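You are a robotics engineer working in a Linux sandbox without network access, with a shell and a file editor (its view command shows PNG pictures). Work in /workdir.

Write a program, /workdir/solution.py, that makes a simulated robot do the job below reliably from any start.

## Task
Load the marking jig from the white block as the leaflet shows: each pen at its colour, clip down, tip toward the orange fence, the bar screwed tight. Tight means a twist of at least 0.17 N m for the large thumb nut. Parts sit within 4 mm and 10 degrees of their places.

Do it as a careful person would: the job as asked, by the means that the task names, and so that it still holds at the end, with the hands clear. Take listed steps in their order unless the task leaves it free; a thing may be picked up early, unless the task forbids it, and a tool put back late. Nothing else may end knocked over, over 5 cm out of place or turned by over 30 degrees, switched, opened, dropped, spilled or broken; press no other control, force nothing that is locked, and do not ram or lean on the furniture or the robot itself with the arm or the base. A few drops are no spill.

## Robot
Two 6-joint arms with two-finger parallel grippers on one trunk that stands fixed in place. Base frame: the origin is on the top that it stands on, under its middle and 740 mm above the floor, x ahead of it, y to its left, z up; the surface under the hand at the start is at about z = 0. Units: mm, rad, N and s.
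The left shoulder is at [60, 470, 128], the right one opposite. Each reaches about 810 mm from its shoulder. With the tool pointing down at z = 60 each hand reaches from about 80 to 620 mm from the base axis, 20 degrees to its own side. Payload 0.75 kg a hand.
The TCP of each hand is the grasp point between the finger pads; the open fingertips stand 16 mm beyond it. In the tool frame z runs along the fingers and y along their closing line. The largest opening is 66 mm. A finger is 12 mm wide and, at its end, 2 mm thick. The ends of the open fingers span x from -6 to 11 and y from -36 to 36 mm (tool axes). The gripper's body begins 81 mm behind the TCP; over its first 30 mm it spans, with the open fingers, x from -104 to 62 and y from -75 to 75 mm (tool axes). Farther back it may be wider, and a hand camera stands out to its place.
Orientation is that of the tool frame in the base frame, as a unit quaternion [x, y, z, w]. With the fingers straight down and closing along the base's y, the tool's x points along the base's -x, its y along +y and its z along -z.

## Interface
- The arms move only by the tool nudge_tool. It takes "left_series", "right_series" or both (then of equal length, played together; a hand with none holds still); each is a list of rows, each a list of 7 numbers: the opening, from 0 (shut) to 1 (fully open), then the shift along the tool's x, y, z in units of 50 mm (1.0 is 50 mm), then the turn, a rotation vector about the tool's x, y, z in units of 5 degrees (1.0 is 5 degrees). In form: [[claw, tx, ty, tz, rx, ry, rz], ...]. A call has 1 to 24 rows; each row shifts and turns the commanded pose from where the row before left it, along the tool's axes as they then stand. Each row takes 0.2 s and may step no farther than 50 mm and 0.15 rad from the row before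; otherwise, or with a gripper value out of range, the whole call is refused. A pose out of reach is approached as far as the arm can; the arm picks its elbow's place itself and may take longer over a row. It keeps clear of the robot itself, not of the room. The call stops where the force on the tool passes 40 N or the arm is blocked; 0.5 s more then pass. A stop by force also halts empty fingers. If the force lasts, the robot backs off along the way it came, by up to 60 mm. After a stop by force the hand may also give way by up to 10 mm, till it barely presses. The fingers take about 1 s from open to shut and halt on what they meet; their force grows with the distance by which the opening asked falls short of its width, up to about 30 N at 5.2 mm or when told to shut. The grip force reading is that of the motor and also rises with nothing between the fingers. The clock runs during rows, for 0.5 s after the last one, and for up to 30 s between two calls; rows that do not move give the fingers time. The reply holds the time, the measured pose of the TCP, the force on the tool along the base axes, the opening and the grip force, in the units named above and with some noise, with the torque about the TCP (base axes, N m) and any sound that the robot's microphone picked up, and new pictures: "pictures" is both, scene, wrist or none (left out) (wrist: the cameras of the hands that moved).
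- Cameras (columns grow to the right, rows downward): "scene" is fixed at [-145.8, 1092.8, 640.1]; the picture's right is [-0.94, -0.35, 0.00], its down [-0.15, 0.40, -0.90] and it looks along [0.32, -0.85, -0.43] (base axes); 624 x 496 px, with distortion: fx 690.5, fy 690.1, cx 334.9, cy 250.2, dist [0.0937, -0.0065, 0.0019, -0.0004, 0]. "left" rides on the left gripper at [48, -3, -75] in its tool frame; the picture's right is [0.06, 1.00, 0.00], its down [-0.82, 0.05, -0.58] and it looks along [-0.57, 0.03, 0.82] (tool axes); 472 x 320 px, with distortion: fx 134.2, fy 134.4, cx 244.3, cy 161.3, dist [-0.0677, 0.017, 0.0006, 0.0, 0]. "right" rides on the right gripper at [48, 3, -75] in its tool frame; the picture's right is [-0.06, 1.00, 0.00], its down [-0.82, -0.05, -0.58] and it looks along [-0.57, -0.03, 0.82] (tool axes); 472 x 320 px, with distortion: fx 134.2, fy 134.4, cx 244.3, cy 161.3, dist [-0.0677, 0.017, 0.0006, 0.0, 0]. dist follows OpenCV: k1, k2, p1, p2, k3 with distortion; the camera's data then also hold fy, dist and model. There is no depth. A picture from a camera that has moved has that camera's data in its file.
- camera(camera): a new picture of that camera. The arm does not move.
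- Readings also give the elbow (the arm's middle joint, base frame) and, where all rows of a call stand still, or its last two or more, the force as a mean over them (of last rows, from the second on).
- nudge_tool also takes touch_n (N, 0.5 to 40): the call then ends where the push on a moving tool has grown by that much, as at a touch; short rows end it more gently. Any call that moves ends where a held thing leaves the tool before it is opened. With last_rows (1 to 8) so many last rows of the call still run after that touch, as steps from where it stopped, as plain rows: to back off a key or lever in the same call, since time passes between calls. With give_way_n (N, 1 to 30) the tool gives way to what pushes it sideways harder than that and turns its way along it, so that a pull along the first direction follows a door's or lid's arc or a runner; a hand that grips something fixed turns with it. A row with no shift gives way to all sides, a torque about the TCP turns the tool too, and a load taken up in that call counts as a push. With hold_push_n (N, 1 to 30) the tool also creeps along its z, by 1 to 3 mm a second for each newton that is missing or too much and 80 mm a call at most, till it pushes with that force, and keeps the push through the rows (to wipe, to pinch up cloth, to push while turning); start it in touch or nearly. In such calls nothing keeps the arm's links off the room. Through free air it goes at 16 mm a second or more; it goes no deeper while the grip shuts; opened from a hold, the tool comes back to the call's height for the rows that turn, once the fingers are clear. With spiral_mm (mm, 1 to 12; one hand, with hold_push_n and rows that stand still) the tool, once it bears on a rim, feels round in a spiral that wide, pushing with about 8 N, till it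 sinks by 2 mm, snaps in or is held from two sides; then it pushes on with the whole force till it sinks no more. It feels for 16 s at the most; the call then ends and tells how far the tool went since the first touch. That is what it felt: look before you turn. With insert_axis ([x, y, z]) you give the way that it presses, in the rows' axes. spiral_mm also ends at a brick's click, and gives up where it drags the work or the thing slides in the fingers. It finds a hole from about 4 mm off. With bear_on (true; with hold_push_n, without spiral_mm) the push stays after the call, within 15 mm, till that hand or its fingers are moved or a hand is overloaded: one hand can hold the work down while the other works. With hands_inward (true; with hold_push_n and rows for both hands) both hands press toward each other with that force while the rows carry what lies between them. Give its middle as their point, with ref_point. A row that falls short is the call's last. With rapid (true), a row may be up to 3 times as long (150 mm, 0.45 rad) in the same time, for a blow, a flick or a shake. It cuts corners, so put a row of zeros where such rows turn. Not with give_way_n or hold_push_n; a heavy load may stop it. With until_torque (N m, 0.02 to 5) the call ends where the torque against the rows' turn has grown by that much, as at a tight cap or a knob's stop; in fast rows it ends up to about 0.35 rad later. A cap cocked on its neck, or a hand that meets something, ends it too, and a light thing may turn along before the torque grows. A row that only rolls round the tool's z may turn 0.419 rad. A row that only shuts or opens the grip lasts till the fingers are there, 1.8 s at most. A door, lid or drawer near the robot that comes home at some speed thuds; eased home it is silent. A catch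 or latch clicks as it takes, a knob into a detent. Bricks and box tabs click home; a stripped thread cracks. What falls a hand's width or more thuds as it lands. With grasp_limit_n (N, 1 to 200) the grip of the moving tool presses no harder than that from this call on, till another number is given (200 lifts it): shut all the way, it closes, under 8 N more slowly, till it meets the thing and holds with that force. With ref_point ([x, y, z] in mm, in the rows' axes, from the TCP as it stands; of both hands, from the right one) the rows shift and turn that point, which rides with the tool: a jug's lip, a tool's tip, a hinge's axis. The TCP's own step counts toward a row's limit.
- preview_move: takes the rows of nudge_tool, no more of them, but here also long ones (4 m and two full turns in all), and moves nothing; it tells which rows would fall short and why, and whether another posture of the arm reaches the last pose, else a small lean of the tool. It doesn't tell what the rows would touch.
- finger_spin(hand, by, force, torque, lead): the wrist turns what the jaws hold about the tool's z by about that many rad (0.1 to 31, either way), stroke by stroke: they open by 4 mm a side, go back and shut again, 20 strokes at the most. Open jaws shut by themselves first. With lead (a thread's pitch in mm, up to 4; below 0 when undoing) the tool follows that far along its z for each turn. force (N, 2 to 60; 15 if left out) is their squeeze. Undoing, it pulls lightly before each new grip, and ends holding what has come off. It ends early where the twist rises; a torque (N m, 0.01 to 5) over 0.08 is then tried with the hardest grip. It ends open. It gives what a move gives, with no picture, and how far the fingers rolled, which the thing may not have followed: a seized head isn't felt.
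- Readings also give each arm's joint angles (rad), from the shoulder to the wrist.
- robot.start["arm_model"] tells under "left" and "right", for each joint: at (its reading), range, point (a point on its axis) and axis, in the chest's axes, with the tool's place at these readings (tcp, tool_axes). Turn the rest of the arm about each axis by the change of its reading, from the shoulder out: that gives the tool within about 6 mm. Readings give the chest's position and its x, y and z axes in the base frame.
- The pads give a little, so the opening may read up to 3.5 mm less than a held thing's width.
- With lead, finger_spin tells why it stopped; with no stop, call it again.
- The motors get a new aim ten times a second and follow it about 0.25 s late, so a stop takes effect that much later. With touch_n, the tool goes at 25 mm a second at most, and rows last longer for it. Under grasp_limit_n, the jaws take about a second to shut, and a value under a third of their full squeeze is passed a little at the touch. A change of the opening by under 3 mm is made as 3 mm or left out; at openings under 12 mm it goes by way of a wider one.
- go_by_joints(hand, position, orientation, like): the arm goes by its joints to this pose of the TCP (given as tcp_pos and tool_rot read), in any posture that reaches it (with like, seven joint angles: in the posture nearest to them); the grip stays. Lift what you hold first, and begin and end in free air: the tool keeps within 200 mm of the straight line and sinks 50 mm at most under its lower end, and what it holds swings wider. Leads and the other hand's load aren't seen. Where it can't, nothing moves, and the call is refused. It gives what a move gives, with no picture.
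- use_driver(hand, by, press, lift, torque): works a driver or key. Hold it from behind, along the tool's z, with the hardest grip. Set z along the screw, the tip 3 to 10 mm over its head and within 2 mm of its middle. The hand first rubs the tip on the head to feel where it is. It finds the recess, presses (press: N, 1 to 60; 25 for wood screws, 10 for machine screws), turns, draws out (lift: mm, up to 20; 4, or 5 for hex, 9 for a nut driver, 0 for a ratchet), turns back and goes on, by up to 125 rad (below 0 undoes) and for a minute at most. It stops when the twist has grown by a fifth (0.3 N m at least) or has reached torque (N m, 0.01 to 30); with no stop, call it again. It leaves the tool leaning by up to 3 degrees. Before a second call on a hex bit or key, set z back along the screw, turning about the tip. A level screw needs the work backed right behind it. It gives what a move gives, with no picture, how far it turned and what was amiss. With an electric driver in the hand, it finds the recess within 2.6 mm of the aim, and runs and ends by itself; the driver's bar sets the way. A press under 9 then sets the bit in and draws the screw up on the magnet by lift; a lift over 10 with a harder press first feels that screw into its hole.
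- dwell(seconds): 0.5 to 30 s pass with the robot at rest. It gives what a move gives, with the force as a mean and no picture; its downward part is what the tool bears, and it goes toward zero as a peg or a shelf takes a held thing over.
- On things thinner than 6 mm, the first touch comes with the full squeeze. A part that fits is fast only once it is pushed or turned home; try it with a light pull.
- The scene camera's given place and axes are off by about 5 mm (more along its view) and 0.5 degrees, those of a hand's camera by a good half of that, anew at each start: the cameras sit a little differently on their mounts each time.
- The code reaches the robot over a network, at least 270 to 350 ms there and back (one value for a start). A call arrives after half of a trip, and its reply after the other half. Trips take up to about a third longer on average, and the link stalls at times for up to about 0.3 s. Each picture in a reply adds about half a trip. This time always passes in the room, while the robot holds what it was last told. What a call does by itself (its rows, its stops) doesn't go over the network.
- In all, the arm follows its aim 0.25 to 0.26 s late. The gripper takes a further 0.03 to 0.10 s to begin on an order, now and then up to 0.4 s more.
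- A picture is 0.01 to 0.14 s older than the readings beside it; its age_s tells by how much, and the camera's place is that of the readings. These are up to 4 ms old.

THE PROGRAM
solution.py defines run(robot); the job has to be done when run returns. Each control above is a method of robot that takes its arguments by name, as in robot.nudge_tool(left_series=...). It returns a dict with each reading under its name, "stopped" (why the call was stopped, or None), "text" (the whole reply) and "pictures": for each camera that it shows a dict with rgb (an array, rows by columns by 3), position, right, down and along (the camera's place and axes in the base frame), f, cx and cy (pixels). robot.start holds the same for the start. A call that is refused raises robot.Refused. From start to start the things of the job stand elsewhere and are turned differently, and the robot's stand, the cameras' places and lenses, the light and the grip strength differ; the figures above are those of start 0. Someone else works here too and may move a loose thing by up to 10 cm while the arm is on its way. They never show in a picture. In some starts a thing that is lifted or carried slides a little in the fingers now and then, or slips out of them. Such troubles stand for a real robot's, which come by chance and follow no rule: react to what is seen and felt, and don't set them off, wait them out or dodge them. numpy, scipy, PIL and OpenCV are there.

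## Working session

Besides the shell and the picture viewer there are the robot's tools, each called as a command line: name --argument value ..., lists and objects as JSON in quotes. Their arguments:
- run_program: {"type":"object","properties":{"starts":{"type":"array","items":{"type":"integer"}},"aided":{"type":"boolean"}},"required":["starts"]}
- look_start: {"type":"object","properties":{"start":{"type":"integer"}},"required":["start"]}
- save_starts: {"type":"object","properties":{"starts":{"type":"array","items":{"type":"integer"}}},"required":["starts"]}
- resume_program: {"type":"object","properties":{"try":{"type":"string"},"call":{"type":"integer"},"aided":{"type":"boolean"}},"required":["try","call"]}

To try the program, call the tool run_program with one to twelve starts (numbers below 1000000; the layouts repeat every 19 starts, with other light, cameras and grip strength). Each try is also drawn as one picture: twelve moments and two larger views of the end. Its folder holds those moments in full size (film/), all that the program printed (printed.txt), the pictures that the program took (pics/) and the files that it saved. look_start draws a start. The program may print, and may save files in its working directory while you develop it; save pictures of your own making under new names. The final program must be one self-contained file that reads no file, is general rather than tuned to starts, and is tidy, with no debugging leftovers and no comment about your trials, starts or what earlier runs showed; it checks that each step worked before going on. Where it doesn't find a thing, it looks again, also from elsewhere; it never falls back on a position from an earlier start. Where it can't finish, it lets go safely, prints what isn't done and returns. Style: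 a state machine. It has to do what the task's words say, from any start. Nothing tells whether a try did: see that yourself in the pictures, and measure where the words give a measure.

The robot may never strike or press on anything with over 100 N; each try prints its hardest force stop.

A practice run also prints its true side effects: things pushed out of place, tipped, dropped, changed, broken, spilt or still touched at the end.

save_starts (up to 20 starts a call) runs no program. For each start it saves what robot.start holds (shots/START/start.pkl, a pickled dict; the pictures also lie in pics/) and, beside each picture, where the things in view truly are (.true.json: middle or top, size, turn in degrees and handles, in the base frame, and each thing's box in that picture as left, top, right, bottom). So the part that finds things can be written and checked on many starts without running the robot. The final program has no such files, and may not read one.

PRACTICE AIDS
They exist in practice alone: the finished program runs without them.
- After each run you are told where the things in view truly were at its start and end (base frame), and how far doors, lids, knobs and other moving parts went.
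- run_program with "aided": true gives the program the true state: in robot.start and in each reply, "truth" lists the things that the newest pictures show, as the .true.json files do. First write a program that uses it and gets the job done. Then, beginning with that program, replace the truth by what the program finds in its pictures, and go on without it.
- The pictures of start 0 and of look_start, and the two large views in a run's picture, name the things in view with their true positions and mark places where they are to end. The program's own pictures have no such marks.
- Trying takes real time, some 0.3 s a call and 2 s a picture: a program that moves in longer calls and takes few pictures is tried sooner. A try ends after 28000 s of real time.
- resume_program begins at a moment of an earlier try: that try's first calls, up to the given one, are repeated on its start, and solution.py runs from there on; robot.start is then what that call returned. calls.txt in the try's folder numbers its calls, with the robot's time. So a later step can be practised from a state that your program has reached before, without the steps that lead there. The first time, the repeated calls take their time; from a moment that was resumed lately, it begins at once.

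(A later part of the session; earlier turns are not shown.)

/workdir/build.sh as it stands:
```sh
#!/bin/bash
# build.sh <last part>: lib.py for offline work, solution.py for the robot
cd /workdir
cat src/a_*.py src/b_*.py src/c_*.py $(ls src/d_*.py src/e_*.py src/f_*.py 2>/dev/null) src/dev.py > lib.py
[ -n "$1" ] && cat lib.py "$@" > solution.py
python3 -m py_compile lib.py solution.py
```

```bash
cd /workdir; cat src/b_station.py; cat src/c_arm.py
```

```text
# ----------------------------------------------------------------------------- the station

PLATE_TOP = 11.8
SLOT_Y = 117.0 - 26.0 * np.arange(10)
STRIP_X = 220.2
WALL_X, FENCE_X = 239.1, 384.3
STUDS = {"left": np.array([347.1, 147.0, 0]), "right": np.array([347.1, -147.0, 0])}
STUD_SHOULDER, STUD_TOP = 34.0, 58.0
BLOCK_TOP = 47.6
HOLES = [np.array([261.0 + 42 * column, y, 0]) for y in (231.0, 279.0) for column in range(5)]
PEN_RADIUS, PEN_HALF = 5.7, 70.0
PEN_STANDING_Z, PEN_LYING_Z = 76.0, 27.4
PEN_SHOULDER_Z = 134.0
TAPE_Y = (-307.4, -292.0)


def fixtures():
    """The table with its tape, the jig, the block, the bar's rest and the nuts' tray."""
    parts = [box((-300, 900), (-900, 560), (-5, 0), "table", "none"),
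             box((209.7, 396.7), (-159.5, 159.5), (0, PLATE_TOP), "plate"),
             box((233.3, WALL_X), (-130.5, 130.5), (PLATE_TOP, 29.2), "white"),
             box((FENCE_X, 392.2), (-130.5, 130.5), (PLATE_TOP, 34), "orange"),
             box((211, 229.5), (-130.3, 130.3), (PLATE_TOP, PLATE_TOP + 0.2), "white", "top"),
             box((235.1, 455.2), (209.8, 300.1), (0, BLOCK_TOP), "white"),
             box((40, 500), TAPE_Y, (0, 0.1), "yellow", "top"),
             box((245.3, 354.9), (-239.6, -200.1), (0, 7.7), "white"),
             box((438.1, 481.9), (-129.8, 129.8), (0, 5.5), "white")]
    parts += [box((438.1, 481.9), (y - 5.8, y + 5.8), (5.5, 15.6), "white") for y in (110, -110)]
    parts += [post(x, -220, 2.2, (7.7, 20), "steel", "none", 6) for x in (270, 330)]
    tooth = np.array([(-11, PLATE_TOP), (-11, 22.1), (-4.1, 29.1), (4.1, 29.1), (11, 22.1), (11, PLATE_TOP)])
    half_tooth = np.vstack([tooth[:3], [(0.9, 29.1), (0.9, PLATE_TOP)]])
    outlines = [tooth + (y - 13, 0) for y in SLOT_Y[:-1]]
    outlines += [(half_tooth + (130, 0)) * (side, 1) for side in (1, -1)]
    for near, far in ((269.2, 283.2), (341.0, 353.1)):
        parts += [Prism([(near, y, z) for y, z in outline], X * (far - near), "white") for outline in outlines]
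    for x, y, _ in STUDS.values():
        parts.append(post(x, y, 6.8, (PLATE_TOP, STUD_SHOULDER), "steel"))
        parts.append(post(x, y, 3, (STUD_SHOULDER, STUD_TOP), "steel", "none", 8))
        parts += [post(screw, np.sign(y) * 148, 4.9, (PLATE_TOP, 14), "black", sides=10) for screw in (225.2, 382.1)]
    return parts


def pen_shape(colour):
    """A pen about its middle, with z towards its tip and x towards its clip."""
    return [post(0, 0, PEN_RADIUS, (-58.7, 55), colour), post(0, 0, 2.8, (-PEN_HALF, -58.7), "chrome", sides=6),
            post(0, 0, 5.2, (55, PEN_HALF), "chrome", sides=8, taper=0.25)]


# The bar about its middle, with y along it; the nut about its middle, with its collar towards -z.
BAR = [box((-9.8, 9.8), (-159.6, 159.6), (-5.6, 6), "bar")] + [post(0, y, 3.5, (6, 6.1), "hole", "top", 8) for y in (147, -147)]
NUT = [post(0, 0, 12.3, (-3.5, 7.5), "brass", sides=16), post(0, 0, 8.3, (-7.5, -3.5), "brass"),
       post(0, 0, 3, (-7.6, 7.6), "hole", sides=8)]


def standing(hole, clip):
    """Pose of a pen that stands in this hole with its clip at this heading."""
    return Pose.from_axes(HOLES[hole] + Z * PEN_STANDING_Z, heading(clip), -Z)


def lying(slot):
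    """Pose of a pen that lies in this slot as the leaflet shows."""
    return Pose.from_axes((FENCE_X - PEN_HALF - 2.3, SLOT_Y[slot], PEN_LYING_Z), -Z, X)


def balanced(camera):
    """The camera's colours with the cast taken out, so that the table comes out at 1."""
    bright = camera.rgb[camera.mask > 0]
    bright = bright[bright.sum(1) >= np.percentile(bright.sum(1), 55)]
    return np.median(bright, 0)


def tints(colours):
    """How strongly each balanced colour is orange, blue, red or green, from 0 to 1."""
    r, g, b = np.moveaxis(colours / (colours.max(-1, keepdims=True) + 0.08), -1, 0)
    return {name: np.clip(value, 0, 1) for name, value in dict(
        orange=np.minimum((g - b - 0.08) * 8, (r - g - 0.2) * 8), blue=(b - np.maximum(r, g) - 0.15) * 6,
        red=np.minimum((r - g - 0.3) * 6, (b - g + 0.16) * 12), green=(g - np.maximum(r, b) - 0.12) * 6).items()}


def rough_station(camera):
    """Pose of the station as this camera has it, by the fence, the dark plate and the coloured strip."""
    cell, middle = 4.0, np.array([305.0, 0, 20])
    steps = np.arange(-110, 111) * cell
    grid = np.stack(np.meshgrid(steps, steps, [0.0], indexing="ij"), -1)[:, :, 0]
    patch = np.s_[68:153, 68:153]
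    x, y, _ = np.moveaxis(grid[patch] + middle, -1, 0)
    wanted = [(abs(x - 388) < 8) & (abs(y) < 130), (abs(x - STRIP_X) < 10) & (abs(y) < 130),
              (abs(x - 312) < 24) & (abs(y) < 155) | (abs(x - 254) < 10) & (abs(y) < 155)]
    wanted = [(w / w.sum()).astype(np.float32) for w in wanted]
    white, best = balanced(camera), (-1.0, None)
    for yaw in np.arange(-32, 33, 4) * DEG:
        frame = Pose(middle, turn(Z * yaw))
        colours, visible = camera.read(camera.project(frame.outer(grid)))
        tint = tints(colours / white)
        shade = (colours / white).mean(-1)
        found = [2 * tint["orange"], 1.5 * (tint["blue"] + tint["red"] + tint["green"]),
                 0.5 * ((shade < 0.75) & (shade > 0.15))]
        score = sum(cv2.matchTemplate((f * visible).astype(np.float32), w, cv2.TM_CCORR) for f, w in zip(found, wanted))
        i, j = np.unravel_index(score.argmax(), score.shape)
        if score[i, j] > best[0]:
            best = score[i, j], frame @ Pose(np.array([i - 68, j - 68, 0]) * cell - middle)
    return best[1]


class Station:
    """What is known of the things at the station."""

    def __init__(self):
        self.fixtures = fixtures()
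        self.strip = [None] * len(SLOT_Y)       # colour that each slot asks for
        self.stock = {}                         # hole -> colour of the pen in it
        self.clips = {}                         # hole -> heading of that pen's clip
        self.loaded = set()                     # slots that hold a pen

    def prisms(self):
        parts = list(self.fixtures)
        for y, colour in zip(SLOT_Y, self.strip):
            if colour:
                parts.append(box((STRIP_X - 6.8, STRIP_X + 6.8), (y - 9.8, y + 9.8), (PLATE_TOP, PLATE_TOP + 0.3),
                                 colour.replace("grey", "table"), "top"))
        for hole, colour in self.stock.items():
            parts += [p.placed(standing(hole, 0)) for p in pen_shape(colour)]
        for slot in self.loaded:
            parts += [p.placed(lying(slot)) for p in pen_shape(self.strip[slot])]
        return parts

    def obstacles(self):
        """All that a hand must keep off, with generous room for the leaflet's easel."""
        easel = Prism([(466, -340, 0), (670, -340, 280), (800, -340, 0)], Y * 640, "white")
        return self.prisms() + [easel]

    def locate(self, camera, prior, reach):
        return locate_camera(camera, Solids(self.prisms()).edges, prior, reach)

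    def find(self, camera):
        """Locates a camera that knows nothing of where the station stands."""
        camera = camera.at(rough_station(camera).inverse() @ camera.pose)
        orbit = np.eye(6)
        orbit[:3, 3:] = np.cross(np.eye(3), camera.pose.p - (305, 0, 20)).T
        fits = []
        for shift in (0, 20, -20, 40, -40):     # the teeth repeat, so a fit may be a slot off
            seen = camera.at(camera.pose.moved(Y * shift))
            for prior in (spread(7, 3), spread(3, 1.5)):
                seen, match = self.locate(seen, orbit @ prior @ orbit.T, 24)
            fits.append((seen, match))
        return max(fits, key=lambda fit: fit[1].good * fit[1].count ** 0.25)


# ----------------------------------------------------------------------------- the arms

JOINT_POINTS = np.array([[0, 0, 0], [0, 0, 0], [59.55, 0, 300], [59.55, 0, 500], [59.55, 0, 600], [59.55, 0, 705]])
STRETCHED_TCP = np.array([59.55, 0, 799.8])
MOVING_JOINTS = [0, 1, 3, 4, 5, 6]
JOINT_LOW = np.array([-3.03, -1.79, 0.06, -3.03, -1.81, -3.03])
JOINT_HIGH = np.array([3.03, 1.2, 3.08, 3.03, 2.18, 3.03])
FULL_OPENING = 66.0
CAMERA_MOUNTS = {"left": Pose((47.58, -2.75, -74.49), turn((-0.4898, -0.4612, 1.4597))),
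                 "right": Pose((47.62, 2.89, -75.85), turn((-0.469, -0.4977, 1.5746)))}
# One finger in the tool frame, y counted from its pad: sharp edges of its outline, and all that it hides.
FINGER_EDGES = [((9.91, 2.65, 11.54), (16.99, 20.87, -26.44), 14), ((1.07, -0.01, 15.98), (6.99, 0.16, 16.45), 3),
                ((-22.83, 6.05, -43.39), (-2.13, 0.27, 12.54), 20), ((25.36, 17.45, -43.83), (25.66, 22.73, -43.68), 4)]
FINGER_OUTLINE = np.array([(-0.9, 0, 15.8), (9, 0.2, 16.6), (18.4, 24.5, -34), (26, 25.4, -43.6), (26, 26, -50),
                           (22, 27, -57), (20, 28, -69), (0, 28, -85), (-25, 0, -85), (-25.3, 3, -58), (-25.3, 6.7, -50)])


def lattice(corners, gap=12.0):
    """Points about `gap` apart on all lines between these corners."""
    corners = np.asarray(corners, float)
    points = np.vstack([np.linspace(a, b, int(np.linalg.norm(a - b) / gap) + 2)
                        for i, a in enumerate(corners) for b in corners[:i]])
    return points[np.unique((points / (0.6 * gap)).round(), axis=0, return_index=True)[1]]


def block_points(xs, ys, zs):
    return lattice([(x, y, z) for x in xs for y in ys for z in zs], 20)


FINGER_POINTS = np.vstack([lattice([(-1, 0, 16), (9, 0, 16), (9, 2, 16), (-1, 2, 16), (18, 25, -34), (-20, 22, -36)], 7),
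                           block_points((-25, 26), (5, 27), (-43, -70))])
HAND_POINTS = np.vstack([block_points((-25, 25), (-75, 75), (-72, -105)), block_points((46, 66), (-12, 12), (-74, -94)),
                         block_points((-108, -50), (-21, 21), (-95, -138)), block_points((-30, 30), (-30, 30), (-110, -225))])
POLE = [post(0, 0, 53, (0, 52), "black"), post(0, 0, 43, (52, 115), "black"),
        Prism([25 * heading(k * np.pi / 4) + Z * 100 for k in range(8)], np.array([-200, 0, 600]), "black")]


class Chain:
    """Kinematics of one arm in the base frame."""

    def __init__(self, side):
        self.sign = -1 if side == "left" else 1
        self.shoulder = np.array([60, -470 * self.sign, 128.0])
        self.axes = np.array([Z * self.sign, Y, Y, Z * self.sign, Y, Z * self.sign])

    def links(self, q):
        """Pose of the tool, and a point on each joint's axis with that axis."""
        link, points, axes = Pose(self.shoulder), [], []
        for axis, point, angle in zip(self.axes, JOINT_POINTS, q):
            points.append(link.outer(point))
            axes.append(link.R @ axis)
            rotation = turn(axis * angle)
            link = link @ Pose(point - rotation @ point, rotation)
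        return link @ Pose(STRETCHED_TCP), np.array(points), np.array(axes)

    def tool(self, q):
        return self.links(q)[0]

    def jacobian(self, q):
        tool, points, axes = self.links(q)
        return np.vstack([np.cross(axes, tool.p - points).T, axes.T])

    def joints(self, tool):
        """Joint angles for this pose, with the elbow up and the wrist bent down; None if it is too far."""
        wrist = tool.outer((0, 0, -199.8)) - self.shoulder
        upper, kink = np.hypot(59.55, 300), np.arctan2(59.55, 300)
        bend = (wrist @ wrist - upper ** 2 - 300 ** 2) / (600 * upper)
        if abs(bend) > 0.995:
            return None
        bend, bearing = np.arccos(bend), np.arctan2(wrist[1], wrist[0])
        lift = (np.arctan2(np.hypot(*wrist[:2]), wrist[2]) - kink
                - np.arctan2(300 * np.sin(bend), upper + 300 * np.cos(bend)))
        forearm = turn(Z * bearing) @ turn(Y * (lift + bend + kink))
        a, b, c = Rotation.from_matrix(forearm.T @ tool.R).as_euler("ZYZ")
        return np.array([self.sign * bearing, lift, bend + kink, self.sign * a, b, self.sign * c])


def joint_gap(a, b):
    """Roughly how far the hand moves between two sets of joint angles."""
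    return np.linalg.norm((a - b) * (450, 450, 400, 200, 220, 100))


def find_way(start, goal, clear, lifts):
    """Corners of a clear way in joint space: from either end grows a tree, first straight up, then at random."""
    chance = np.random.default_rng(0)
    low = np.maximum(np.minimum(start, goal) - (0.2, 0.6, 0.6, 0.3, 0.4, 0.1), JOINT_LOW)
    high = np.minimum(np.maximum(start, goal) + (0.2, 0.1, 0.1, 0.3, 0.4, 0.1), JOINT_HIGH)
    trees = [[start]], [[goal]]
    way = [start, goal] if clear(start, goal) else None
    for k in range(1200):
        if way:
            break
        own, other, seeds = trees[k % 2], trees[1 - k % 2], lifts[k % 2]
        wish = seeds[k // 2] if k // 2 < len(seeds) and seeds[k // 2] is not None else chance.uniform(low, high)
        branch = min(own, key=lambda path: joint_gap(path[-1], wish))
        node = branch[-1] + (wish - branch[-1]) * min(1, 150 / joint_gap(branch[-1], wish))
        if clear(branch[-1], node):
            own.append(branch + [node])
            back = min(other, key=lambda path: joint_gap(path[-1], node))
            if clear(node, back[-1]):
                way = (own[-1] + back[::-1])[::1 - 2 * (k % 2)]
    for _ in range(2 if way and len(way) > 2 else 0):
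        rest, way = [way[0]] + [q for a, b in zip(way, way[1:]) for q in ((a + b) / 2, b)], []
        while rest:
            far = next((k for k in range(len(rest) - 1, 0, -1) if clear(way[0], rest[k])), 0) if way else 0
            way, rest = [rest[far]] + way, rest[far + 1:]
    return way


class Arm:
    """An arm that learns from its camera where it truly is, and from its readings how it trails its aim."""

    STRAY = spread(0.9, 0.25)       # what fixed joint offsets leave unexplained

    def __init__(self, robot, side, station):
        self.robot, self.side, self.station, self.chain = robot, side, station, Chain(side)
        self.note(robot.start)
        self.aim = self.q.copy()
        self.opening = self.width
        self.mount = CAMERA_MOUNTS[side]
        # Shift of the base, offsets of the six joints, and the stray of the tool near the last picture.
        self.error = np.zeros(15)
        self.error_cov = np.diag(np.r_[150, 150, 3, 0.3, [0.05] * 5, [0] * 6] ** 2)
        self.error_cov[9:, 9:] = self.STRAY
        self.seen_at = self.q.copy()
        self.friction = np.array([[-0.0025, -0.085, -0.013, -0.003, -0.008, -0.003],
                                  [0.0025, 0.0, 0.005, 0.003, 0.003, 0.003]])
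        self.direction = np.zeros(6)
        self.load = []              # outline of what the fingers hold, as prisms in the tool frame

    def note(self, reply):
        self.q = np.array(reply[self.side + "_joint angles"])[MOVING_JOINTS]
        read = Pose(reply[self.side + "_tcp_pos"], Rotation.from_quat(reply[self.side + "_tool_rot"]).as_matrix())
        jacobian = self.chain.jacobian(self.q)[:3]
        self.q += np.linalg.solve(jacobian.T @ jacobian + 300 ** 2 * np.eye(6),
                                  jacobian.T @ (read.p - self.chain.tool(self.q).p))
        self.width = reply[self.side + "_gripper_width"]
        self.grip_force = reply[self.side + "_grasp_force"]
        self.reply = reply

    # ---- where the tool truly is

    def nearness(self, q):
        return np.exp(-np.linalg.norm(q - self.seen_at) / 1.2)

    def pose(self, q=None):
        q = self.q if q is None else q
        return self.chain.tool(q + self.error[3:9]).moved(self.error[:3]).nudged(self.error[9:] * self.nearness(q))

    def solve(self, pose):
        """The joint readings at which the tool truly has this pose; None if there are none."""
        stray = np.zeros(6)
        for _ in range(3):
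            q = self.chain.joints(pose.nudged(-stray).moved(-self.error[:3]))
            if q is None:
                return None
            q = q - self.error[3:9]
            stray = self.error[9:] * self.nearness(q)
        return q if (q > JOINT_LOW).all() and (q < JOINT_HIGH).all() else None

    def picture(self):
        """A new picture, posed in the tool frame, with the fingers masked."""
        reply = self.robot.camera(camera=self.side)
        camera = Camera(reply["pictures"][self.side]).at(self.mount)
        return camera

    def masked(self, camera):
        camera = camera.at(self.mount)
        for side in (1, -1):
            camera.hide((FINGER_OUTLINE + Y * self.width / 2) * (1, side, 1))
        camera.hide([(0, -90, -69), (0, 90, -69), (0, 90, -110), (0, -90, -110)])
        return camera

    def fit_mount(self, camera):
        """Finds where the camera sits on the hand from the outline of the fingers."""
        points, directions = [], []
        for start, end, count in FINGER_EDGES:
            for side in (1, -1):
                points += list((np.linspace(start, end, count) + Y * self.width / 2) * (1, side, 1))
                directions += [np.subtract(start, end) * (side, 1, side)] * count
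        points, directions = np.array(points), np.array(directions)
        camera, match = locate_camera(camera.at(CAMERA_MOUNTS[self.side]),
                                      lambda seen, _: Edges(seen, points, directions, np.ones_like(points)),
                                      spread(2.5, 0.25), 30)
        self.mount = camera.pose
        return match

    def sensitivity(self):
        """How the camera's pose changes with each part of the error."""
        lever = np.eye(6)
        lever[:3, 3:] = np.cross(np.eye(3), self.pose().R @ self.mount.p).T
        return lever @ np.hstack([np.eye(6)[:, :3], self.chain.jacobian(self.q + self.error[3:9]), np.eye(6)])

    def forget(self):
        """Lets the stray fade by how far the arm has gone since the last picture."""
        fade = np.r_[np.ones(9), np.full(6, 0.95 * self.nearness(self.q))]
        self.error, self.error_cov = self.error * fade, self.error_cov * np.outer(fade, fade)
        self.error_cov[9:, 9:] += (1 - fade[-1] ** 2) * self.STRAY
        self.seen_at = self.q.copy()

    def learn(self, camera, cov):
        """Iterated Kalman update of the error from a located camera."""
        before = self.error.copy()
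        for _ in range(4):
            slopes = self.sensitivity()
            gain = self.error_cov @ slopes.T @ np.linalg.inv(slopes @ self.error_cov @ slopes.T + cov)
            self.error = before + gain @ (camera.pose.minus(self.pose() @ self.mount) + slopes @ (self.error - before))
        self.error_cov = self.error_cov - gain @ slopes @ self.error_cov

    def look(self, camera=None, first=False):
        """Takes a picture, corrects the arm by the station in it, and returns it posed in the station frame."""
        camera = self.masked(camera or self.picture())
        plain = camera.mask
        for prism in self.load:
            pixels = camera.project(prism.corners).astype(np.float32)
            camera.hide(prism.corners[cv2.convexHull(pixels, returnPoints=False)[:, 0]])
        self.forget()
        camera = camera.at(self.pose() @ self.mount)
        if first:
            located, match = self.station.find(camera)
        else:
            slopes = self.sensitivity()
            located, match = self.station.locate(camera, 3 * slopes @ self.error_cov @ slopes.T + spread(0.5, 0.15), 16)
        self.located = match.count >= 50 and match.good >= 0.5
        trace(self, camera, located, match)
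        if self.located:
            self.learn(located, 2 * match.cov + spread(0.12, 0.03))
        camera = camera.at(self.pose() @ self.mount)
        camera.mask = plain
        return camera

    # ---- moving

    def trail(self, q, direction):
        """How far the aim must lead each joint that moves in this direction."""
        reach = np.hypot(*(self.chain.tool(q).outer((0, 0, -100)) - self.chain.shoulder)[:2]) / 1000
        scale = np.array([1, reach, 1, 1, 1, 1])
        return np.where(direction > 0, self.friction[1], np.where(direction < 0, self.friction[0], 0)) * scale, scale

    def rows(self, aims, opening):
        """Rows of nudge_tool that lead the aim through these joint angles."""
        rows, last = [], self.chain.tool(self.aim)
        for aim in aims:
            pose = self.chain.tool(aim)
            step = (last.inverse() @ pose).minus(Pose(np.zeros(3)))
            rows.append([min(opening / FULL_OPENING, 1), *(step[:3] / 50), *(step[3:] / (5 * DEG))])
            last = pose
        return [[float(value) for value in row] for row in rows]

    def strides(self, a, b):
        """How many rows it takes from one aim to the next."""
        step = self.chain.tool(b).minus(self.chain.tool(a))
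        return int(max(np.linalg.norm(step[:3]) / 46, np.linalg.norm(step[3:]) / 0.14)) + 1

    def send(self, aims, **options):
        """Runs the aims; tells whether they ran to their end."""
        aims = [q for a, b in zip([self.aim] + aims, aims) for q in np.linspace(a, b, self.strides(a, b) + 1)[1:]]
        for first in range(0, len(aims), 24):
            part = aims[first:first + 24]
            self.note(self.robot.nudge_tool(**{self.side + "_series": self.rows(part, self.opening)}, **options))
            self.aim = part[-1].copy()
            trace_move(self, part)
            if self.reply["stopped"]:
                self.aim = self.q.copy()
                return False
        return True

    def lead(self, path):
        """The aims that take the joints along a path, each leading by the friction that it meets."""
        aims, last, lead = [], self.q, self.aim - self.q
        for q in path:
            moving = np.abs(q - last) > 0.0004
            self.direction = np.where(moving, np.sign(q - last), self.direction)
            lead = np.where(moving, self.trail(q, self.direction)[0], lead)
            aims.append(q + lead)
            last = q
        return aims

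    def paced(self, corners, pace):
        """Joint angles row by row along straight lines in joint space, easing in and out."""
        fine = np.vstack([corners[0]] + [np.linspace(a, b, 9)[1:] for a, b in zip(corners, corners[1:])])
        poses = [self.chain.tool(q) for q in fine]
        steps = np.array([b.minus(a) for a, b in zip(poses, poses[1:])])
        cost = np.max([np.linalg.norm(steps[:, :3], axis=1) / pace, np.abs(np.diff(fine, axis=0)).max(1) / 0.15,
                       np.linalg.norm(steps[:, 3:], axis=1) / 0.125], axis=0)
        cost = np.r_[0, np.cumsum(cost + 1e-9)]
        count = int(np.ceil(cost[-1])) + 2
        speed = np.minimum(np.minimum(np.arange(count) + 1, np.arange(count, 0, -1)), 2.5)
        marks = np.cumsum(speed) / speed.sum() * cost[-1]
        return np.array([np.interp(marks, cost, joint) for joint in fine.T]).T

    def reach(self, pose):
        q = self.solve(pose)
        if q is None:
            raise Trouble(f"the {self.side} hand cannot reach {pose.p.round()}")
        return q

    def travel(self, corners, pace=30, **options):
        """Goes through these joint angles and learns the friction from where it comes to rest."""
        path = self.paced([self.q] + list(corners), pace)
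        aims = self.lead(path)
        if not self.send(aims + aims[-1:], **options):
            return False
        scale = self.trail(self.q, self.direction)[1]
        telling = (path[-1] - path[max(len(path) - 6, 0)]) * self.direction > 0.012
        for j in np.flatnonzero(telling & (np.abs(self.q - path[-1]) < 0.03)):
            row = int(self.direction[j] > 0)
            self.friction[row, j] += 0.15 * ((self.aim[j] - self.q[j]) / scale[j] - self.friction[row, j])
        return True

    def outline(self, opening=None):
        """Points on the hand and its load in the tool frame."""
        finger = FINGER_POINTS + Y * (max(self.opening, self.width) if opening is None else opening) / 2
        return np.vstack([finger, finger * (1, -1, 1), HAND_POINTS] + [lattice(p.corners[::2], 8) for p in self.load])

    def obstacles(self):
        base = Pose(self.error[:3])
        return Solids(self.station.obstacles() + [p.placed(base) for p in POLE])

    def swing(self, pose, pace=40):
        """Goes to this pose by the joints, on a way that keeps the hand and its load clear."""
        goal, obstacles, points = self.reach(pose), self.obstacles(), self.outline()
        ends = [self.pose().outer(points), pose.outer(points)]
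        spare = [np.minimum(obstacles.clearance(end), 4) - 1 for end in ends]

        def clear(a, b):
            for q in np.linspace(a, b, int(joint_gap(a, b) / 14) + 2)[::-1]:
                there = self.pose(q).outer(points)
                needed = np.min([room + 0.15 * np.linalg.norm(there - end, axis=1) for room, end in zip(spare, ends)], 0)
                if (obstacles.clearance(there) < np.minimum(needed, 22)).any():
                    return False
            return True

        lifts = [[self.solve(end.moved(Z * rise)) for rise in (20, 45, 80, 120)] for end in (self.pose(), pose)]
        way = find_way(self.q, goal, clear, lifts)
        if way is None:
            raise Trouble(f"the {self.side} hand finds no clear way to {pose.p.round()}")
        return self.travel(way[1:], pace)

    def slide(self, pose, pace=15, **options):
        """Goes to this pose in a straight line."""
        start = self.pose()
        step = pose.minus(start)
        count = int(np.linalg.norm(step * (1, 1, 1, 150, 150, 150)) / 25) + 1
        return self.travel([self.reach(start.nudged(step * (k + 1) / count)) for k in range(count)], pace, **options)

    def settle(self, pose, within=(1.0, 1.0, 1.5), tries=6):
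        """Nudges the tool until it is within these distances of the pose along the station's axes."""
        goal = self.reach(pose)
        for _ in range(tries):
            miss = pose.minus(self.pose())
            if (np.abs(miss[:3]) < within).all() and np.linalg.norm(miss[3:]) < 1.5 * DEG:
                return True
            weights = np.r_[1 / np.array(within), np.full(3, 1 / (1.5 * DEG))]
            slopes = self.chain.jacobian(self.q) * weights[:, None]
            step = np.linalg.solve(slopes.T @ slopes + np.eye(6) / 0.03 ** 2, slopes.T @ (miss * weights))
            needed = np.linalg.norm(slopes * step, axis=0) > 0.35
            direction = np.where(needed, np.sign(step), self.direction)
            fresh = self.q + step + self.trail(goal, direction)[0]
            pushed = np.where(direction > 0, np.maximum(fresh, self.aim + 0.5 * step), np.minimum(fresh, self.aim + 0.5 * step))
            aim = np.where(needed, pushed, self.aim)
            self.direction = direction
            self.send([aim, aim])
            trace_settle(self, pose, miss)
        return False

    def wake(self):
        """Rises a little by go_by_joints, which makes the aim known."""
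        self.aim = self.q - (0, 0.04, 0, 0, 0, 0)
        tool = self.chain.tool(self.aim)
        self.note(self.robot.go_by_joints(hand=self.side, position=tool.p.tolist(), like=np.insert(self.aim, 2, 0).tolist(),
                                          orientation=Rotation.from_matrix(tool.R).as_quat().tolist()))

    def grip(self, opening, **options):
        self.opening = opening
        self.send([self.aim] * 2, **options)
        return self.width
```

```bash
cd /workdir; cat src/d_sight.py; cat src/dev.py; cat src/x0.py; cat src/x2.py; cat src/x4.py
```

```text
# ----------------------------------------------------------------------------- seeing the loose things

class Plan:
    """A picture laid flat on a level plane, as balanced colours in cells that run along x and y."""

    def __init__(self, camera, z, xs, ys, cell):
        self.cell = cell
        self.points = np.stack(np.meshgrid(np.arange(*xs, cell), np.arange(*ys, cell), [z], indexing="ij"), -1)[:, :, 0]
        colours, self.visible = camera.read(camera.project(self.points))
        self.colours = np.maximum(colours / balanced(camera), 0.01).astype(np.float32)

    def mean(self, values, inner, outer):
        """Mean of the values in a ring about each cell."""
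        steps = np.arange(-int(outer / self.cell), int(outer / self.cell) + 1) * self.cell
        radii = np.hypot(steps[:, None], steps)
        ring = ((radii >= inner) & (radii <= outer)).astype(np.float32)
        return cv2.filter2D(values.astype(np.float32), -1, ring / ring.sum())

    def stripe(self, values, length, width):
        """Score and pose (y along it) of the stripe of this size that stands out most from what lies around it."""
        size = int(np.hypot(*values.shape))
        middle, best = np.array(values.shape) / 2, (-np.inf, None)
        signed = ((values - 0.3) * self.visible).astype(np.float32)
        for yaw in np.arange(-90, 90, 2) * DEG:
            axes = turn(Z * yaw)[:2, :2]
            warp = np.c_[axes, middle - axes @ (size / 2, size / 2)][::-1][:, [1, 0, 2]]
            turned = cv2.warpAffine(signed, warp, (size, size), flags=cv2.INTER_LINEAR | cv2.WARP_INVERSE_MAP)
            inside, around = (cv2.blur(turned, (int(length / self.cell + more) | 1, int(width / self.cell + more) | 1))
                              for more in (0, 8))
            score = 1.7 * inside - around
            cell = np.array(np.unravel_index(score.argmax(), score.shape))
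            if score.max() > best[0]:
                offset = (middle + axes @ (cell - size / 2)) * self.cell
                best = score.max(), Pose(self.points[0, 0] + np.r_[offset, 0], turn(Z * yaw))
        return best


def colour_name(colour, dark):
    """Name of a balanced colour; one without a tint is black below this brightness."""
    r, g, b = colour / colour.max()
    strengths = dict(red=r - max(g, b), green=g - max(r, b), blue=b - max(r, g))
    name = max(strengths, key=strengths.get)
    return name if strengths[name] > 0.13 else "black" if colour.mean() < dark else "grey"


def plain_colour(camera, solids, points):
    """Median balanced colour of those points that are in plain view; None if they are few."""
    colours, visible = camera.read(camera.project(points))
    sight = points - camera.pose.p
    clear = (visible > 0) & (solids.cast(camera.pose.p, unit(sight))[0] > np.linalg.norm(sight, axis=1) - 4)
    return np.median(colours[clear], 0) / balanced(camera) if clear.sum() >= 10 else None


def strip_colour(camera, solids, slot):
    points = np.array([(STRIP_X + dx, SLOT_Y[slot] + dy, PLATE_TOP) for dx in (-3, 0, 3) for dy in (-5, -2, 2, 5)])
    colour = plain_colour(camera, solids, points)
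    return None if colour is None else colour_name(colour, 0.6)


def barrel_colour(camera, solids, hole):
    facing = unit((camera.pose.p - HOLES[hole]) * (1, 1, 0))
    points = np.array([HOLES[hole] + Z * z + 5.2 * facing + side * np.cross(Z, facing)
                       for z in range(56, 126, 3) for side in (-2, 0, 2)])
    colour = plain_colour(camera, solids, points)
    return colour


def pen_top(camera, hole):
    """Middle of a standing pen's shoulder and heading of its clip, seen from right above; None if there is no pen."""
    x, y, _ = HOLES[hole]
    plan = Plan(camera, PEN_SHOULDER_Z, (x - 16, x + 16), (y - 16, y + 16), 0.25)
    shade = plan.colours.mean(-1)
    block = np.percentile(shade, 60)
    score = (plan.mean(shade, 6.4, 7.4) - plan.mean(shade, 4.4, 5.4)) / block
    score[np.hypot(*np.moveaxis(plan.points[..., :2] - (x, y), -1, 0)) > 7] = 0
    if score.max() < 0.35:
        return None
    middle = plan.points[np.unravel_index(score.argmax(), score.shape)]
    angles = np.arange(360) * DEG
    ring = np.array([[middle + radius * heading(angle) for angle in angles] for radius in np.arange(7.2, 9.1, 0.3)])
    profile = camera.read(camera.project(ring))[0].mean((0, 2))
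    profile = gaussian_filter1d(profile, 4, mode="wrap")
    dip = np.minimum(np.roll(profile, 22), np.roll(profile, -22)) / profile - 1
    clip = angles[dip.argmax()]
    rival = dip[np.abs(wrap(angles - clip)) > 35 * DEG].max()
    return middle, clip, dip.max(), rival, score.max()


def rough_nuts(camera):
    """Places of the brass-coloured spots of a nut's size, the clearest first."""
    plan = Plan(camera, 12, (-60, 505), (-420, 420), 2.0)
    r, g, b = np.moveaxis(plan.colours, -1, 0)
    hue = (g - b) / np.maximum(r - b, 0.01)
    brass = (r - b > 0.3 * r) & (r > 0.25) & (hue > 0.58) & (hue < 1.2) & (plan.visible > 0)
    below = camera.pose.p + (plan.points - camera.pose.p) * camera.pose.p[2] / (camera.pose.p[2] - 12)
    on_tape = brass & (np.abs(below[..., 1] - np.mean(TAPE_Y)) < 12)
    if on_tape.any():
        brass &= ~on_tape | (hue < max(np.median(hue[on_tape]), 0.8) - 0.05)
    score, places = plan.mean(brass, 0, 12), []
    while score.max() > 0.42:
        place = plan.points[np.unravel_index(score.argmax(), score.shape)]
        distances = np.linalg.norm(plan.points - place, axis=-1)
        places.append((plan.points[brass & (distances < 17)].mean(0), score.max()))
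        score[distances < 24] = 0
    return places


def rough_bar(camera):
    """Pose of the long dark stripe in the picture; None if there is none."""
    plan = Plan(camera, 20, (130, 560), (-440, 330), 3.0)
    dark = np.clip((0.52 - plan.colours.max(-1)) / 0.15, 0, 1)
    return plan.stripe(dark, 320, 20)


def brass_view(camera):
    """The picture repainted without glare and shade: brass where it is yellowish, with its holes, else table."""
    r, g, b = np.moveaxis(cv2.GaussianBlur(camera.rgb, (0, 0), 0.6) / balanced(camera) + 0.02, -1, 0)
    yellow = np.clip(((r - b) / r - 0.08) / 0.45, 0, 1) * np.clip(((g - b) - 0.52 * (r - b)) / r / 0.03, 0, 1)
    disc = cv2.getStructuringElement(cv2.MORPH_ELLIPSE, (13, 13))
    yellow, bright = (cv2.morphologyEx(values, cv2.MORPH_CLOSE, disc)[..., None] for values in (yellow, r))
    view = copy.copy(camera)
    view.rgb = ((1 - yellow) * PAINT["table"] + yellow * r[..., None] / bright * PAINT["brass"]).astype(np.float32)
    return view


def locate_nut(view, pose, prior, reach):
    backdrop = [box((-900, 900), (-900, 900), (-5, -1), "table"), box((-900, 900), TAPE_Y, (-1, 0), "brass")]
    return locate_thing(view, NUT, pose, backdrop, prior, reach)


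def nut_from_above(camera, place, solids):
    """Pose of the nut near this place: upright if its hole shows, else on its side by the step of its outline."""
    sight = unit(place - camera.pose.p)
    floor = max(solids.height(place + shift) for shift in (5 * X, -5 * X, 5 * Y, -5 * Y))
    x, y, z = place + sight * (floor + 15 - place[2]) / sight[2]
    plan = Plan(camera, z, (x - 26, x + 26), (y - 26, y + 26), 0.4)
    r, _, b = np.moveaxis(plan.colours, -1, 0)
    yellow = np.clip(((r - b) / r - 0.08) / 0.3, 0, 1)
    near = np.linalg.norm(plan.points - (x, y, z), axis=-1) < 10
    darkness = near * (plan.mean(yellow, 5, 10) > 0.5) * (1 - plan.mean(r, 0, 2.6) / plan.mean(r, 4.5, 8))
    if darkness.max() > 0.5:
        return Pose(plan.points[np.unravel_index(darkness.argmax(), r.shape)] - Z * 7.5), darkness.max()
    offsets, best = plan.points[22:-21, 22:-21] - (x, y, z), (-np.inf, None)
    for angle in np.arange(0, 360, 4) * DEG:
        along, across = offsets @ heading(angle), np.abs(offsets @ heading(angle + np.pi / 2))
        shape = ((np.abs(along) < 7.5) & (across < np.where(along > -3.5, 12.5, 8.3))).astype(np.float32)
        score = near * cv2.filter2D(yellow - 0.6, -1, shape)
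        if score.max() > best[0]:
            middle = plan.points[np.unravel_index(score.argmax(), r.shape)] - Z * 2.5
            best = score.max(), Pose.from_axes(middle, Z, heading(angle))
    return best[1], darkness.max()


import pickle, time
np.set_printoptions(precision=2, suppress=True, linewidth=200)
import builtins, os
say = builtins.print
def print(*a, **k):
    if os.path.exists("/workdir/build.sh") and os.getcwd().startswith("/workdir") and "runs" not in os.getcwd() and __name__ == "lib":
        return say(*a, **k)
    with open("log.txt", "a") as f: say(*a, file=f, **k)
COUNT = [0]
def overlay(camera, match=None, k=3):
    im = np.clip(camera.rgb * (0.75 + 0.25 * camera.mask[..., None]), 0, 255).astype(np.uint8)
    im = cv2.resize(im, None, fx=k, fy=k, interpolation=cv2.INTER_CUBIC)
    if match is not None and hasattr(match, "edges"):
        for p, ok in zip(match.edges.pixels, match.fits):
            cv2.circle(im, tuple((((p + .5) * k - .5) * 16).round().astype(int)), 16, (0, 255, 0) if ok else (255, 0, 255), -1, cv2.LINE_AA, 4)
    return im[..., ::-1]
def slim(camera):
    c = copy.copy(camera); c.rgb = camera.rgb.astype(np.uint8); c.mask = camera.mask.astype(np.uint8)
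    d = dict(c.__dict__); d["pose"] = (c.pose.p, c.pose.R); return d
def trace(arm, camera, located, match):
    COUNT[0] += 1
    d = located.pose.minus(camera.pose)
    tool = (located.pose @ arm.mount.inverse()).minus(camera.pose @ arm.mount.inverse())
    print(f"look {COUNT[0]} {arm.side} t={arm.reply['t']:.0f} n={match.count} good={match.good:.2f} tool {tool[:3]} {tool[3:]/DEG} sd {np.sqrt(np.diag(match.cov))[:3]}")
    pickle.dump(dict(cam=slim(located), side=arm.side, q=arm.q, width=arm.width, mount=(arm.mount.p, arm.mount.R), truth=arm.reply.get("truth"),
                     strip=arm.station.strip, stock=arm.station.stock, loaded=arm.station.loaded), open(f"look{COUNT[0]:03d}.pkl", "wb"))
def trace_settle(arm, pose, miss):
    m = pose.minus(arm.pose())
    print("   settle", miss[:3], "->", m[:3], m[3:] / DEG)
MOVES = []
def trace_move(arm, aims):
    r = arm.reply
    MOVES.append(dict(side=arm.side, aims=np.array(aims), q=arm.q.copy(), dir=arm.direction.copy(), t=r["t"], F=r[arm.side + "_ft_force"], T=r[arm.side + "_torque"], stopped=r["stopped"], load=bool(arm.load), w=arm.width))
    with open("moves.pkl", "ab") as f: pickle.dump(MOVES[-1], f)
class Timed:
    def __init__(self, robot):
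        self.robot, self.start, self.spent, self.t0 = robot, robot.start, {}, time.time()
    def __getattr__(self, name):
        def call(**k):
            t = time.time()
            try: return getattr(self.robot, name)(**k)
            finally:
                e = self.spent.setdefault(name, [0, 0]); e[0] += 1; e[1] += time.time() - t
        return call
    def report(self):
        print("wall", round(time.time() - self.t0), "cpu", round(time.process_time()), {k: (v[0], round(v[1])) for k, v in self.spent.items()})


DOWN = Pose.from_axes((0, 0, 0), -X, -Z).R
BETA = 30 * DEG
def side_grip(roll):
    g = Pose.from_axes((0, 0, 0), (-np.sin(BETA), 0, np.cos(BETA)), (np.cos(BETA), 0, np.sin(BETA)))
    return g.moved((3.5, 0, 10) + 6 * g.R[:, 2]) @ Pose((0, 0, 0), turn(Z * roll))
def truth(arm, name, near, show=True):
    ts = [t for t in arm.last_truth or [] if t["name"] == name]
    if not ts: return None
    t = min(ts, key=lambda t: np.linalg.norm(np.array(t["centre"]) - near - OFFSET))
    if show: print("      truth", {k: v for k, v in t.items() if k not in ("box", "name", "size")})
    return t
def picture(self):
    reply = self.robot.camera(camera=self.side)
    self.last_truth = reply.get("truth")
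    return Camera(reply["pictures"][self.side])
Arm.picture = picture
OFFSET = np.zeros(3)
def state(a, tag, pose=None):
    print(tag, "t", a.reply["t"], "miss", None if pose is None else pose.minus(a.pose()) / [1, 1, 1, DEG, DEG, DEG], "lag", ((a.aim - a.q) * 1000).round(), "w", a.width, a.grip_force, a.reply[a.side + "_ft_force"], a.reply["stopped"])
def begin(robot):
    S = Station()
    L, R = Arm(robot, "left", S), Arm(robot, "right", S)
    for a in (R, L):
        a.fit_mount(Camera(robot.start["pictures"][a.side]))
        a.wake()
    R.travel([R.reach(Pose((330, -260, 300), DOWN))])
    L.travel([L.reach(Pose((340, 150, 310), DOWN))])
    L.look(first=True); R.look(first=True)
    OFFSET[:2] = (-(L.error[:2] + R.error[:2]) / 100).round() * 50
    print("offset", OFFSET)
    S.strip = ['blue']*3+['red']*2+['green']*2+['black','grey','grey']
    S.stock = dict(enumerate(['red','blue','black','blue','green','blue','green','grey','red','grey']))
    return S, L, R
IDS = {308.1: 0, 321.2: 1, 313.2: 2, 301.8: 3, 390.1: 4, 367.6: 5, 268.7: 6, 331.2: 7, 297.3: 8, 380.7: 9, 295.7: 10, 370.7: 11, 330.3: 12, 275.2: 13, 286.2: 14, 327.7: 15, 310.2: 16, 322.3: 17, 272.6: 18}
def which(robot):
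    return IDS[min(IDS, key=lambda x: abs(x - robot.start["left_tcp_pos"][0]))]
def margin(arm, poses):
    qs = [arm.solve(p) for p in poses]
    if any(q is None for q in qs): return -1
    qs = np.array(qs)
    return min((qs - JOINT_LOW).min(), (JOINT_HIGH - qs).min(), qs[:, 2].min() - 0.5, qs[:, 4].min() - 0.3)
def slant(G, a, beta=BETA):
    a = unit(a)
    t = Pose.from_axes((0, 0, 0), a * np.cos(beta) + Z * np.sin(beta), a * np.sin(beta) - Z * np.cos(beta))
    return Pose(G - t.R @ (3.5, 0, 10), t.R)
def pens(robot, n):
    S, L, R = begin(robot)
    R.swing(Pose((250, -330, 300), DOWN))
    YAW = [-6, 8, 5, 20, -18, -14, 12, -9, 0, 16]
    OFFS = dict(zip([0, 1, 2, 3, 4, 5, 6, 9, 8, 7], {3: [15, -15, 20, -20, 25, -25, 32, 15, -15, 8], 5: [-20, 20, -25, 25, -32, 40, -12, -20, 20, 0]}.get(n, [0] * 10)))
    free, jobs = dict(S.stock), []
    for slot in OFFS:
        hole = next(h for h in free if free[h] == S.strip[slot]); del free[hole]
        for roll in np.array([0, 5, 10, 15, 20]) * DEG:
            place = lying(slot) @ side_grip(roll).inverse()
            if margin(L, [place, place.moved(Z * 50)]) > 0.08: break
        best = []
        for way in (np.array([270, 280, 260]) if hole >= 5 else np.array([90, 80, 70, 60])) * DEG:
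            g = standing(hole, way) @ side_grip(0).inverse()
            best.append((min(margin(L, [g, g.moved(Z * 55), g.moved(-g.R[:, 2] * 40)]), 0.12), -len(best), way))
        way = max(best)[2]
        clip = np.arctan2(*(standing(hole, way) @ side_grip(0).inverse() @ side_grip(roll)).R[1::-1, 0])
        print("job", slot, hole, roll / DEG, way / DEG, clip / DEG, np.array(best)[:, 0])
        jobs.append((slot, hole, roll, clip))
    rng = np.random.default_rng(1)
    for slot, hole, roll, goal in sorted(jobs, key=lambda j: j[1]):
        print("== turn", hole)
        clip = (180 + YAW[hole]) * DEG
        err = rng.uniform(-12, 12) * DEG
        def top(clip, z): return Pose.from_axes(HOLES[hole] + Z * z - 1.5 * heading(clip), heading(clip), -Z)
        L.opening = 24
        L.swing(top(np.pi, 168).moved(X * 45)); L.look()
        L.slide(top(np.pi, 170)); L.look()
        L.slide(top(np.pi, 120), pace=8); L.look()
        L.slide(top(clip + err, 137), pace=8); 
        L.look()
        L.grip(0, grasp_limit_n=12)
        end = top(goal + OFFS[slot] * DEG + err, 137)
        L.slide(end); state(L, "turned", end)
        L.grip(22); L.look(); truth(L, "thick pen", HOLES[hole] + Z * 76); print("   wanted", wrap(goal + OFFS[slot] * DEG - np.pi) / DEG)
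        L.slide(end.moved(Z * 41)); state(L, "up", end.moved(Z * 41))
    for slot, hole, roll, goal in jobs:
        print("== load", slot, "off", OFFS[slot])
        G = side_grip(roll)
        grasp = standing(hole, goal) @ G.inverse()
        before = grasp.moved(-grasp.R[:, 2] * 35)
        L.opening = 26
        L.swing(before); state(L, "before", before); L.look()
        L.slide(grasp, pace=8); state(L, "at", grasp)
        L.settle(grasp, (1.2, 1.2, 2))
        L.grip(0, grasp_limit_n=200); state(L, "grip", grasp); L.look(); truth(L, "thick pen", HOLES[hole] + Z * 76)
        L.load = [p.placed(G) for p in pen_shape(S.stock.pop(hole))]
        here = L.pose()
        L.slide(here.moved(Z * 55), pace=10); state(L, "lifted", here.moved(Z * 55))
        place = lying(slot) @ G.inverse()
        L.swing(place.moved(Z * 30)); state(L, "over", place.moved(Z * 30)); L.look()
        L.slide(place.moved(Z * 12), pace=5); state(L, "near", place.moved(Z * 12))
        L.settle(place.moved(Z * 12), (0.8, 1.5, 3)); L.look(); truth(L, "thick pen", lying(slot).p)
        L.slide(place, pace=4); state(L, "placed", place); L.look(); truth(L, "thick pen", lying(slot).p)
        L.grip(18); state(L, "open", place); L.load = []
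        S.loaded.add(slot)
        L.slide(place.moved(Z * 40)); L.look(); truth(L, "thick pen", lying(slot).p)
    L.swing(Pose((310, 60, 150), DOWN)); L.look()
    print(L.friction, L.error)
def nuts(robot, n):
    S, L, R = begin(robot)
    bar = truth(R, "clamp bar", np.zeros(3)) or truth(L, "clamp bar", np.zeros(3))
    B = np.array(bar["centre"]) - OFFSET; along = heading(wrap(bar["yaw"] * DEG - np.pi / 2, np.pi) + np.pi / 2)
    R.swing(Pose((300, -300, 250), DOWN))
    hold = slant(B + Z * 3.5, -along)
    L.opening = 36
    L.swing(hold.moved(Z * 35)); L.look()
    L.slide(hold, pace=6); L.settle(hold)
    L.grip(0); L.look()
    here = L.pose()
    L.slide(here.moved(Z * 60), pace=8)
    put = slant(np.array([347.1, 0, 43.5]), -Y)
    L.slide(put.moved(Z * 45)); L.look()
    L.slide(put.moved(Z * 30), pace=4); L.settle(put.moved(Z * 30), (0.6, 0.6, 1.5)); L.look(); truth(L, "clamp bar", B)
    L.slide(put, pace=4); state(L, "down", put)
    L.grip(30); L.slide(L.pose().moved(Z * 50)); L.look(); truth(L, "clamp bar", B)
    L.swing(Pose((260, 300, 300), DOWN))
    R.swing(Pose((300, -180, 260), DOWN)); R.look()
    N = np.array(truth(R, "large thumb nut", np.array([300, -200, 0]))["centre"]) - OFFSET
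    R.opening = 45
    at = Pose((N[0], N[1], 19), DOWN)
    R.swing(at.moved(Z * 40)); R.look()
    R.slide(at, pace=6); R.settle(at); state(R, "at", at); R.look()
    R.grip(0, grasp_limit_n=200); state(R, "grip", at); R.look()
    R.slide(at.moved(Z * 90)); R.look(); truth(R, "large thumb nut", N)
    on = Pose(STUDS["right"] + Z * (58 + 19), DOWN)
    R.slide(on.moved(Z * 30)); R.look()
    R.slide(on.moved(Z * 6), pace=4); R.settle(on.moved(Z * 6), (0.6, 0.6, 1.5)); state(R, "over", on); R.look(); truth(R, "large thumb nut", on.p)
    R.slide(on.moved(Z * -4), pace=3); state(R, "on", on); R.look(); truth(R, "large thumb nut", on.p)
    for k in range(8):
        r = robot.finger_spin(hand="right", by=6.3 if k < 2 else 31, force=15, torque=0.25, lead=1.0)
        R.note(r); R.aim = R.q.copy(); print(r["text"][:900], {k: v for k, v in r.items() if k not in ("text", "truth", "pictures") and not k.startswith(("left", "chest"))}); state(R, "spun", on); print(R.q)
        R.look(); truth(R, "large thumb nut", on.p)
        if r["stopped"]: break
    R.opening = 45
    R.slide(R.pose().moved(Z * 50)); R.look()
def run(robot):
    n = which(robot); robot = Timed(robot)
    try:
        pens(robot) if n in (3, 5) else nuts(robot, n)
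    finally:
        robot.report()
```

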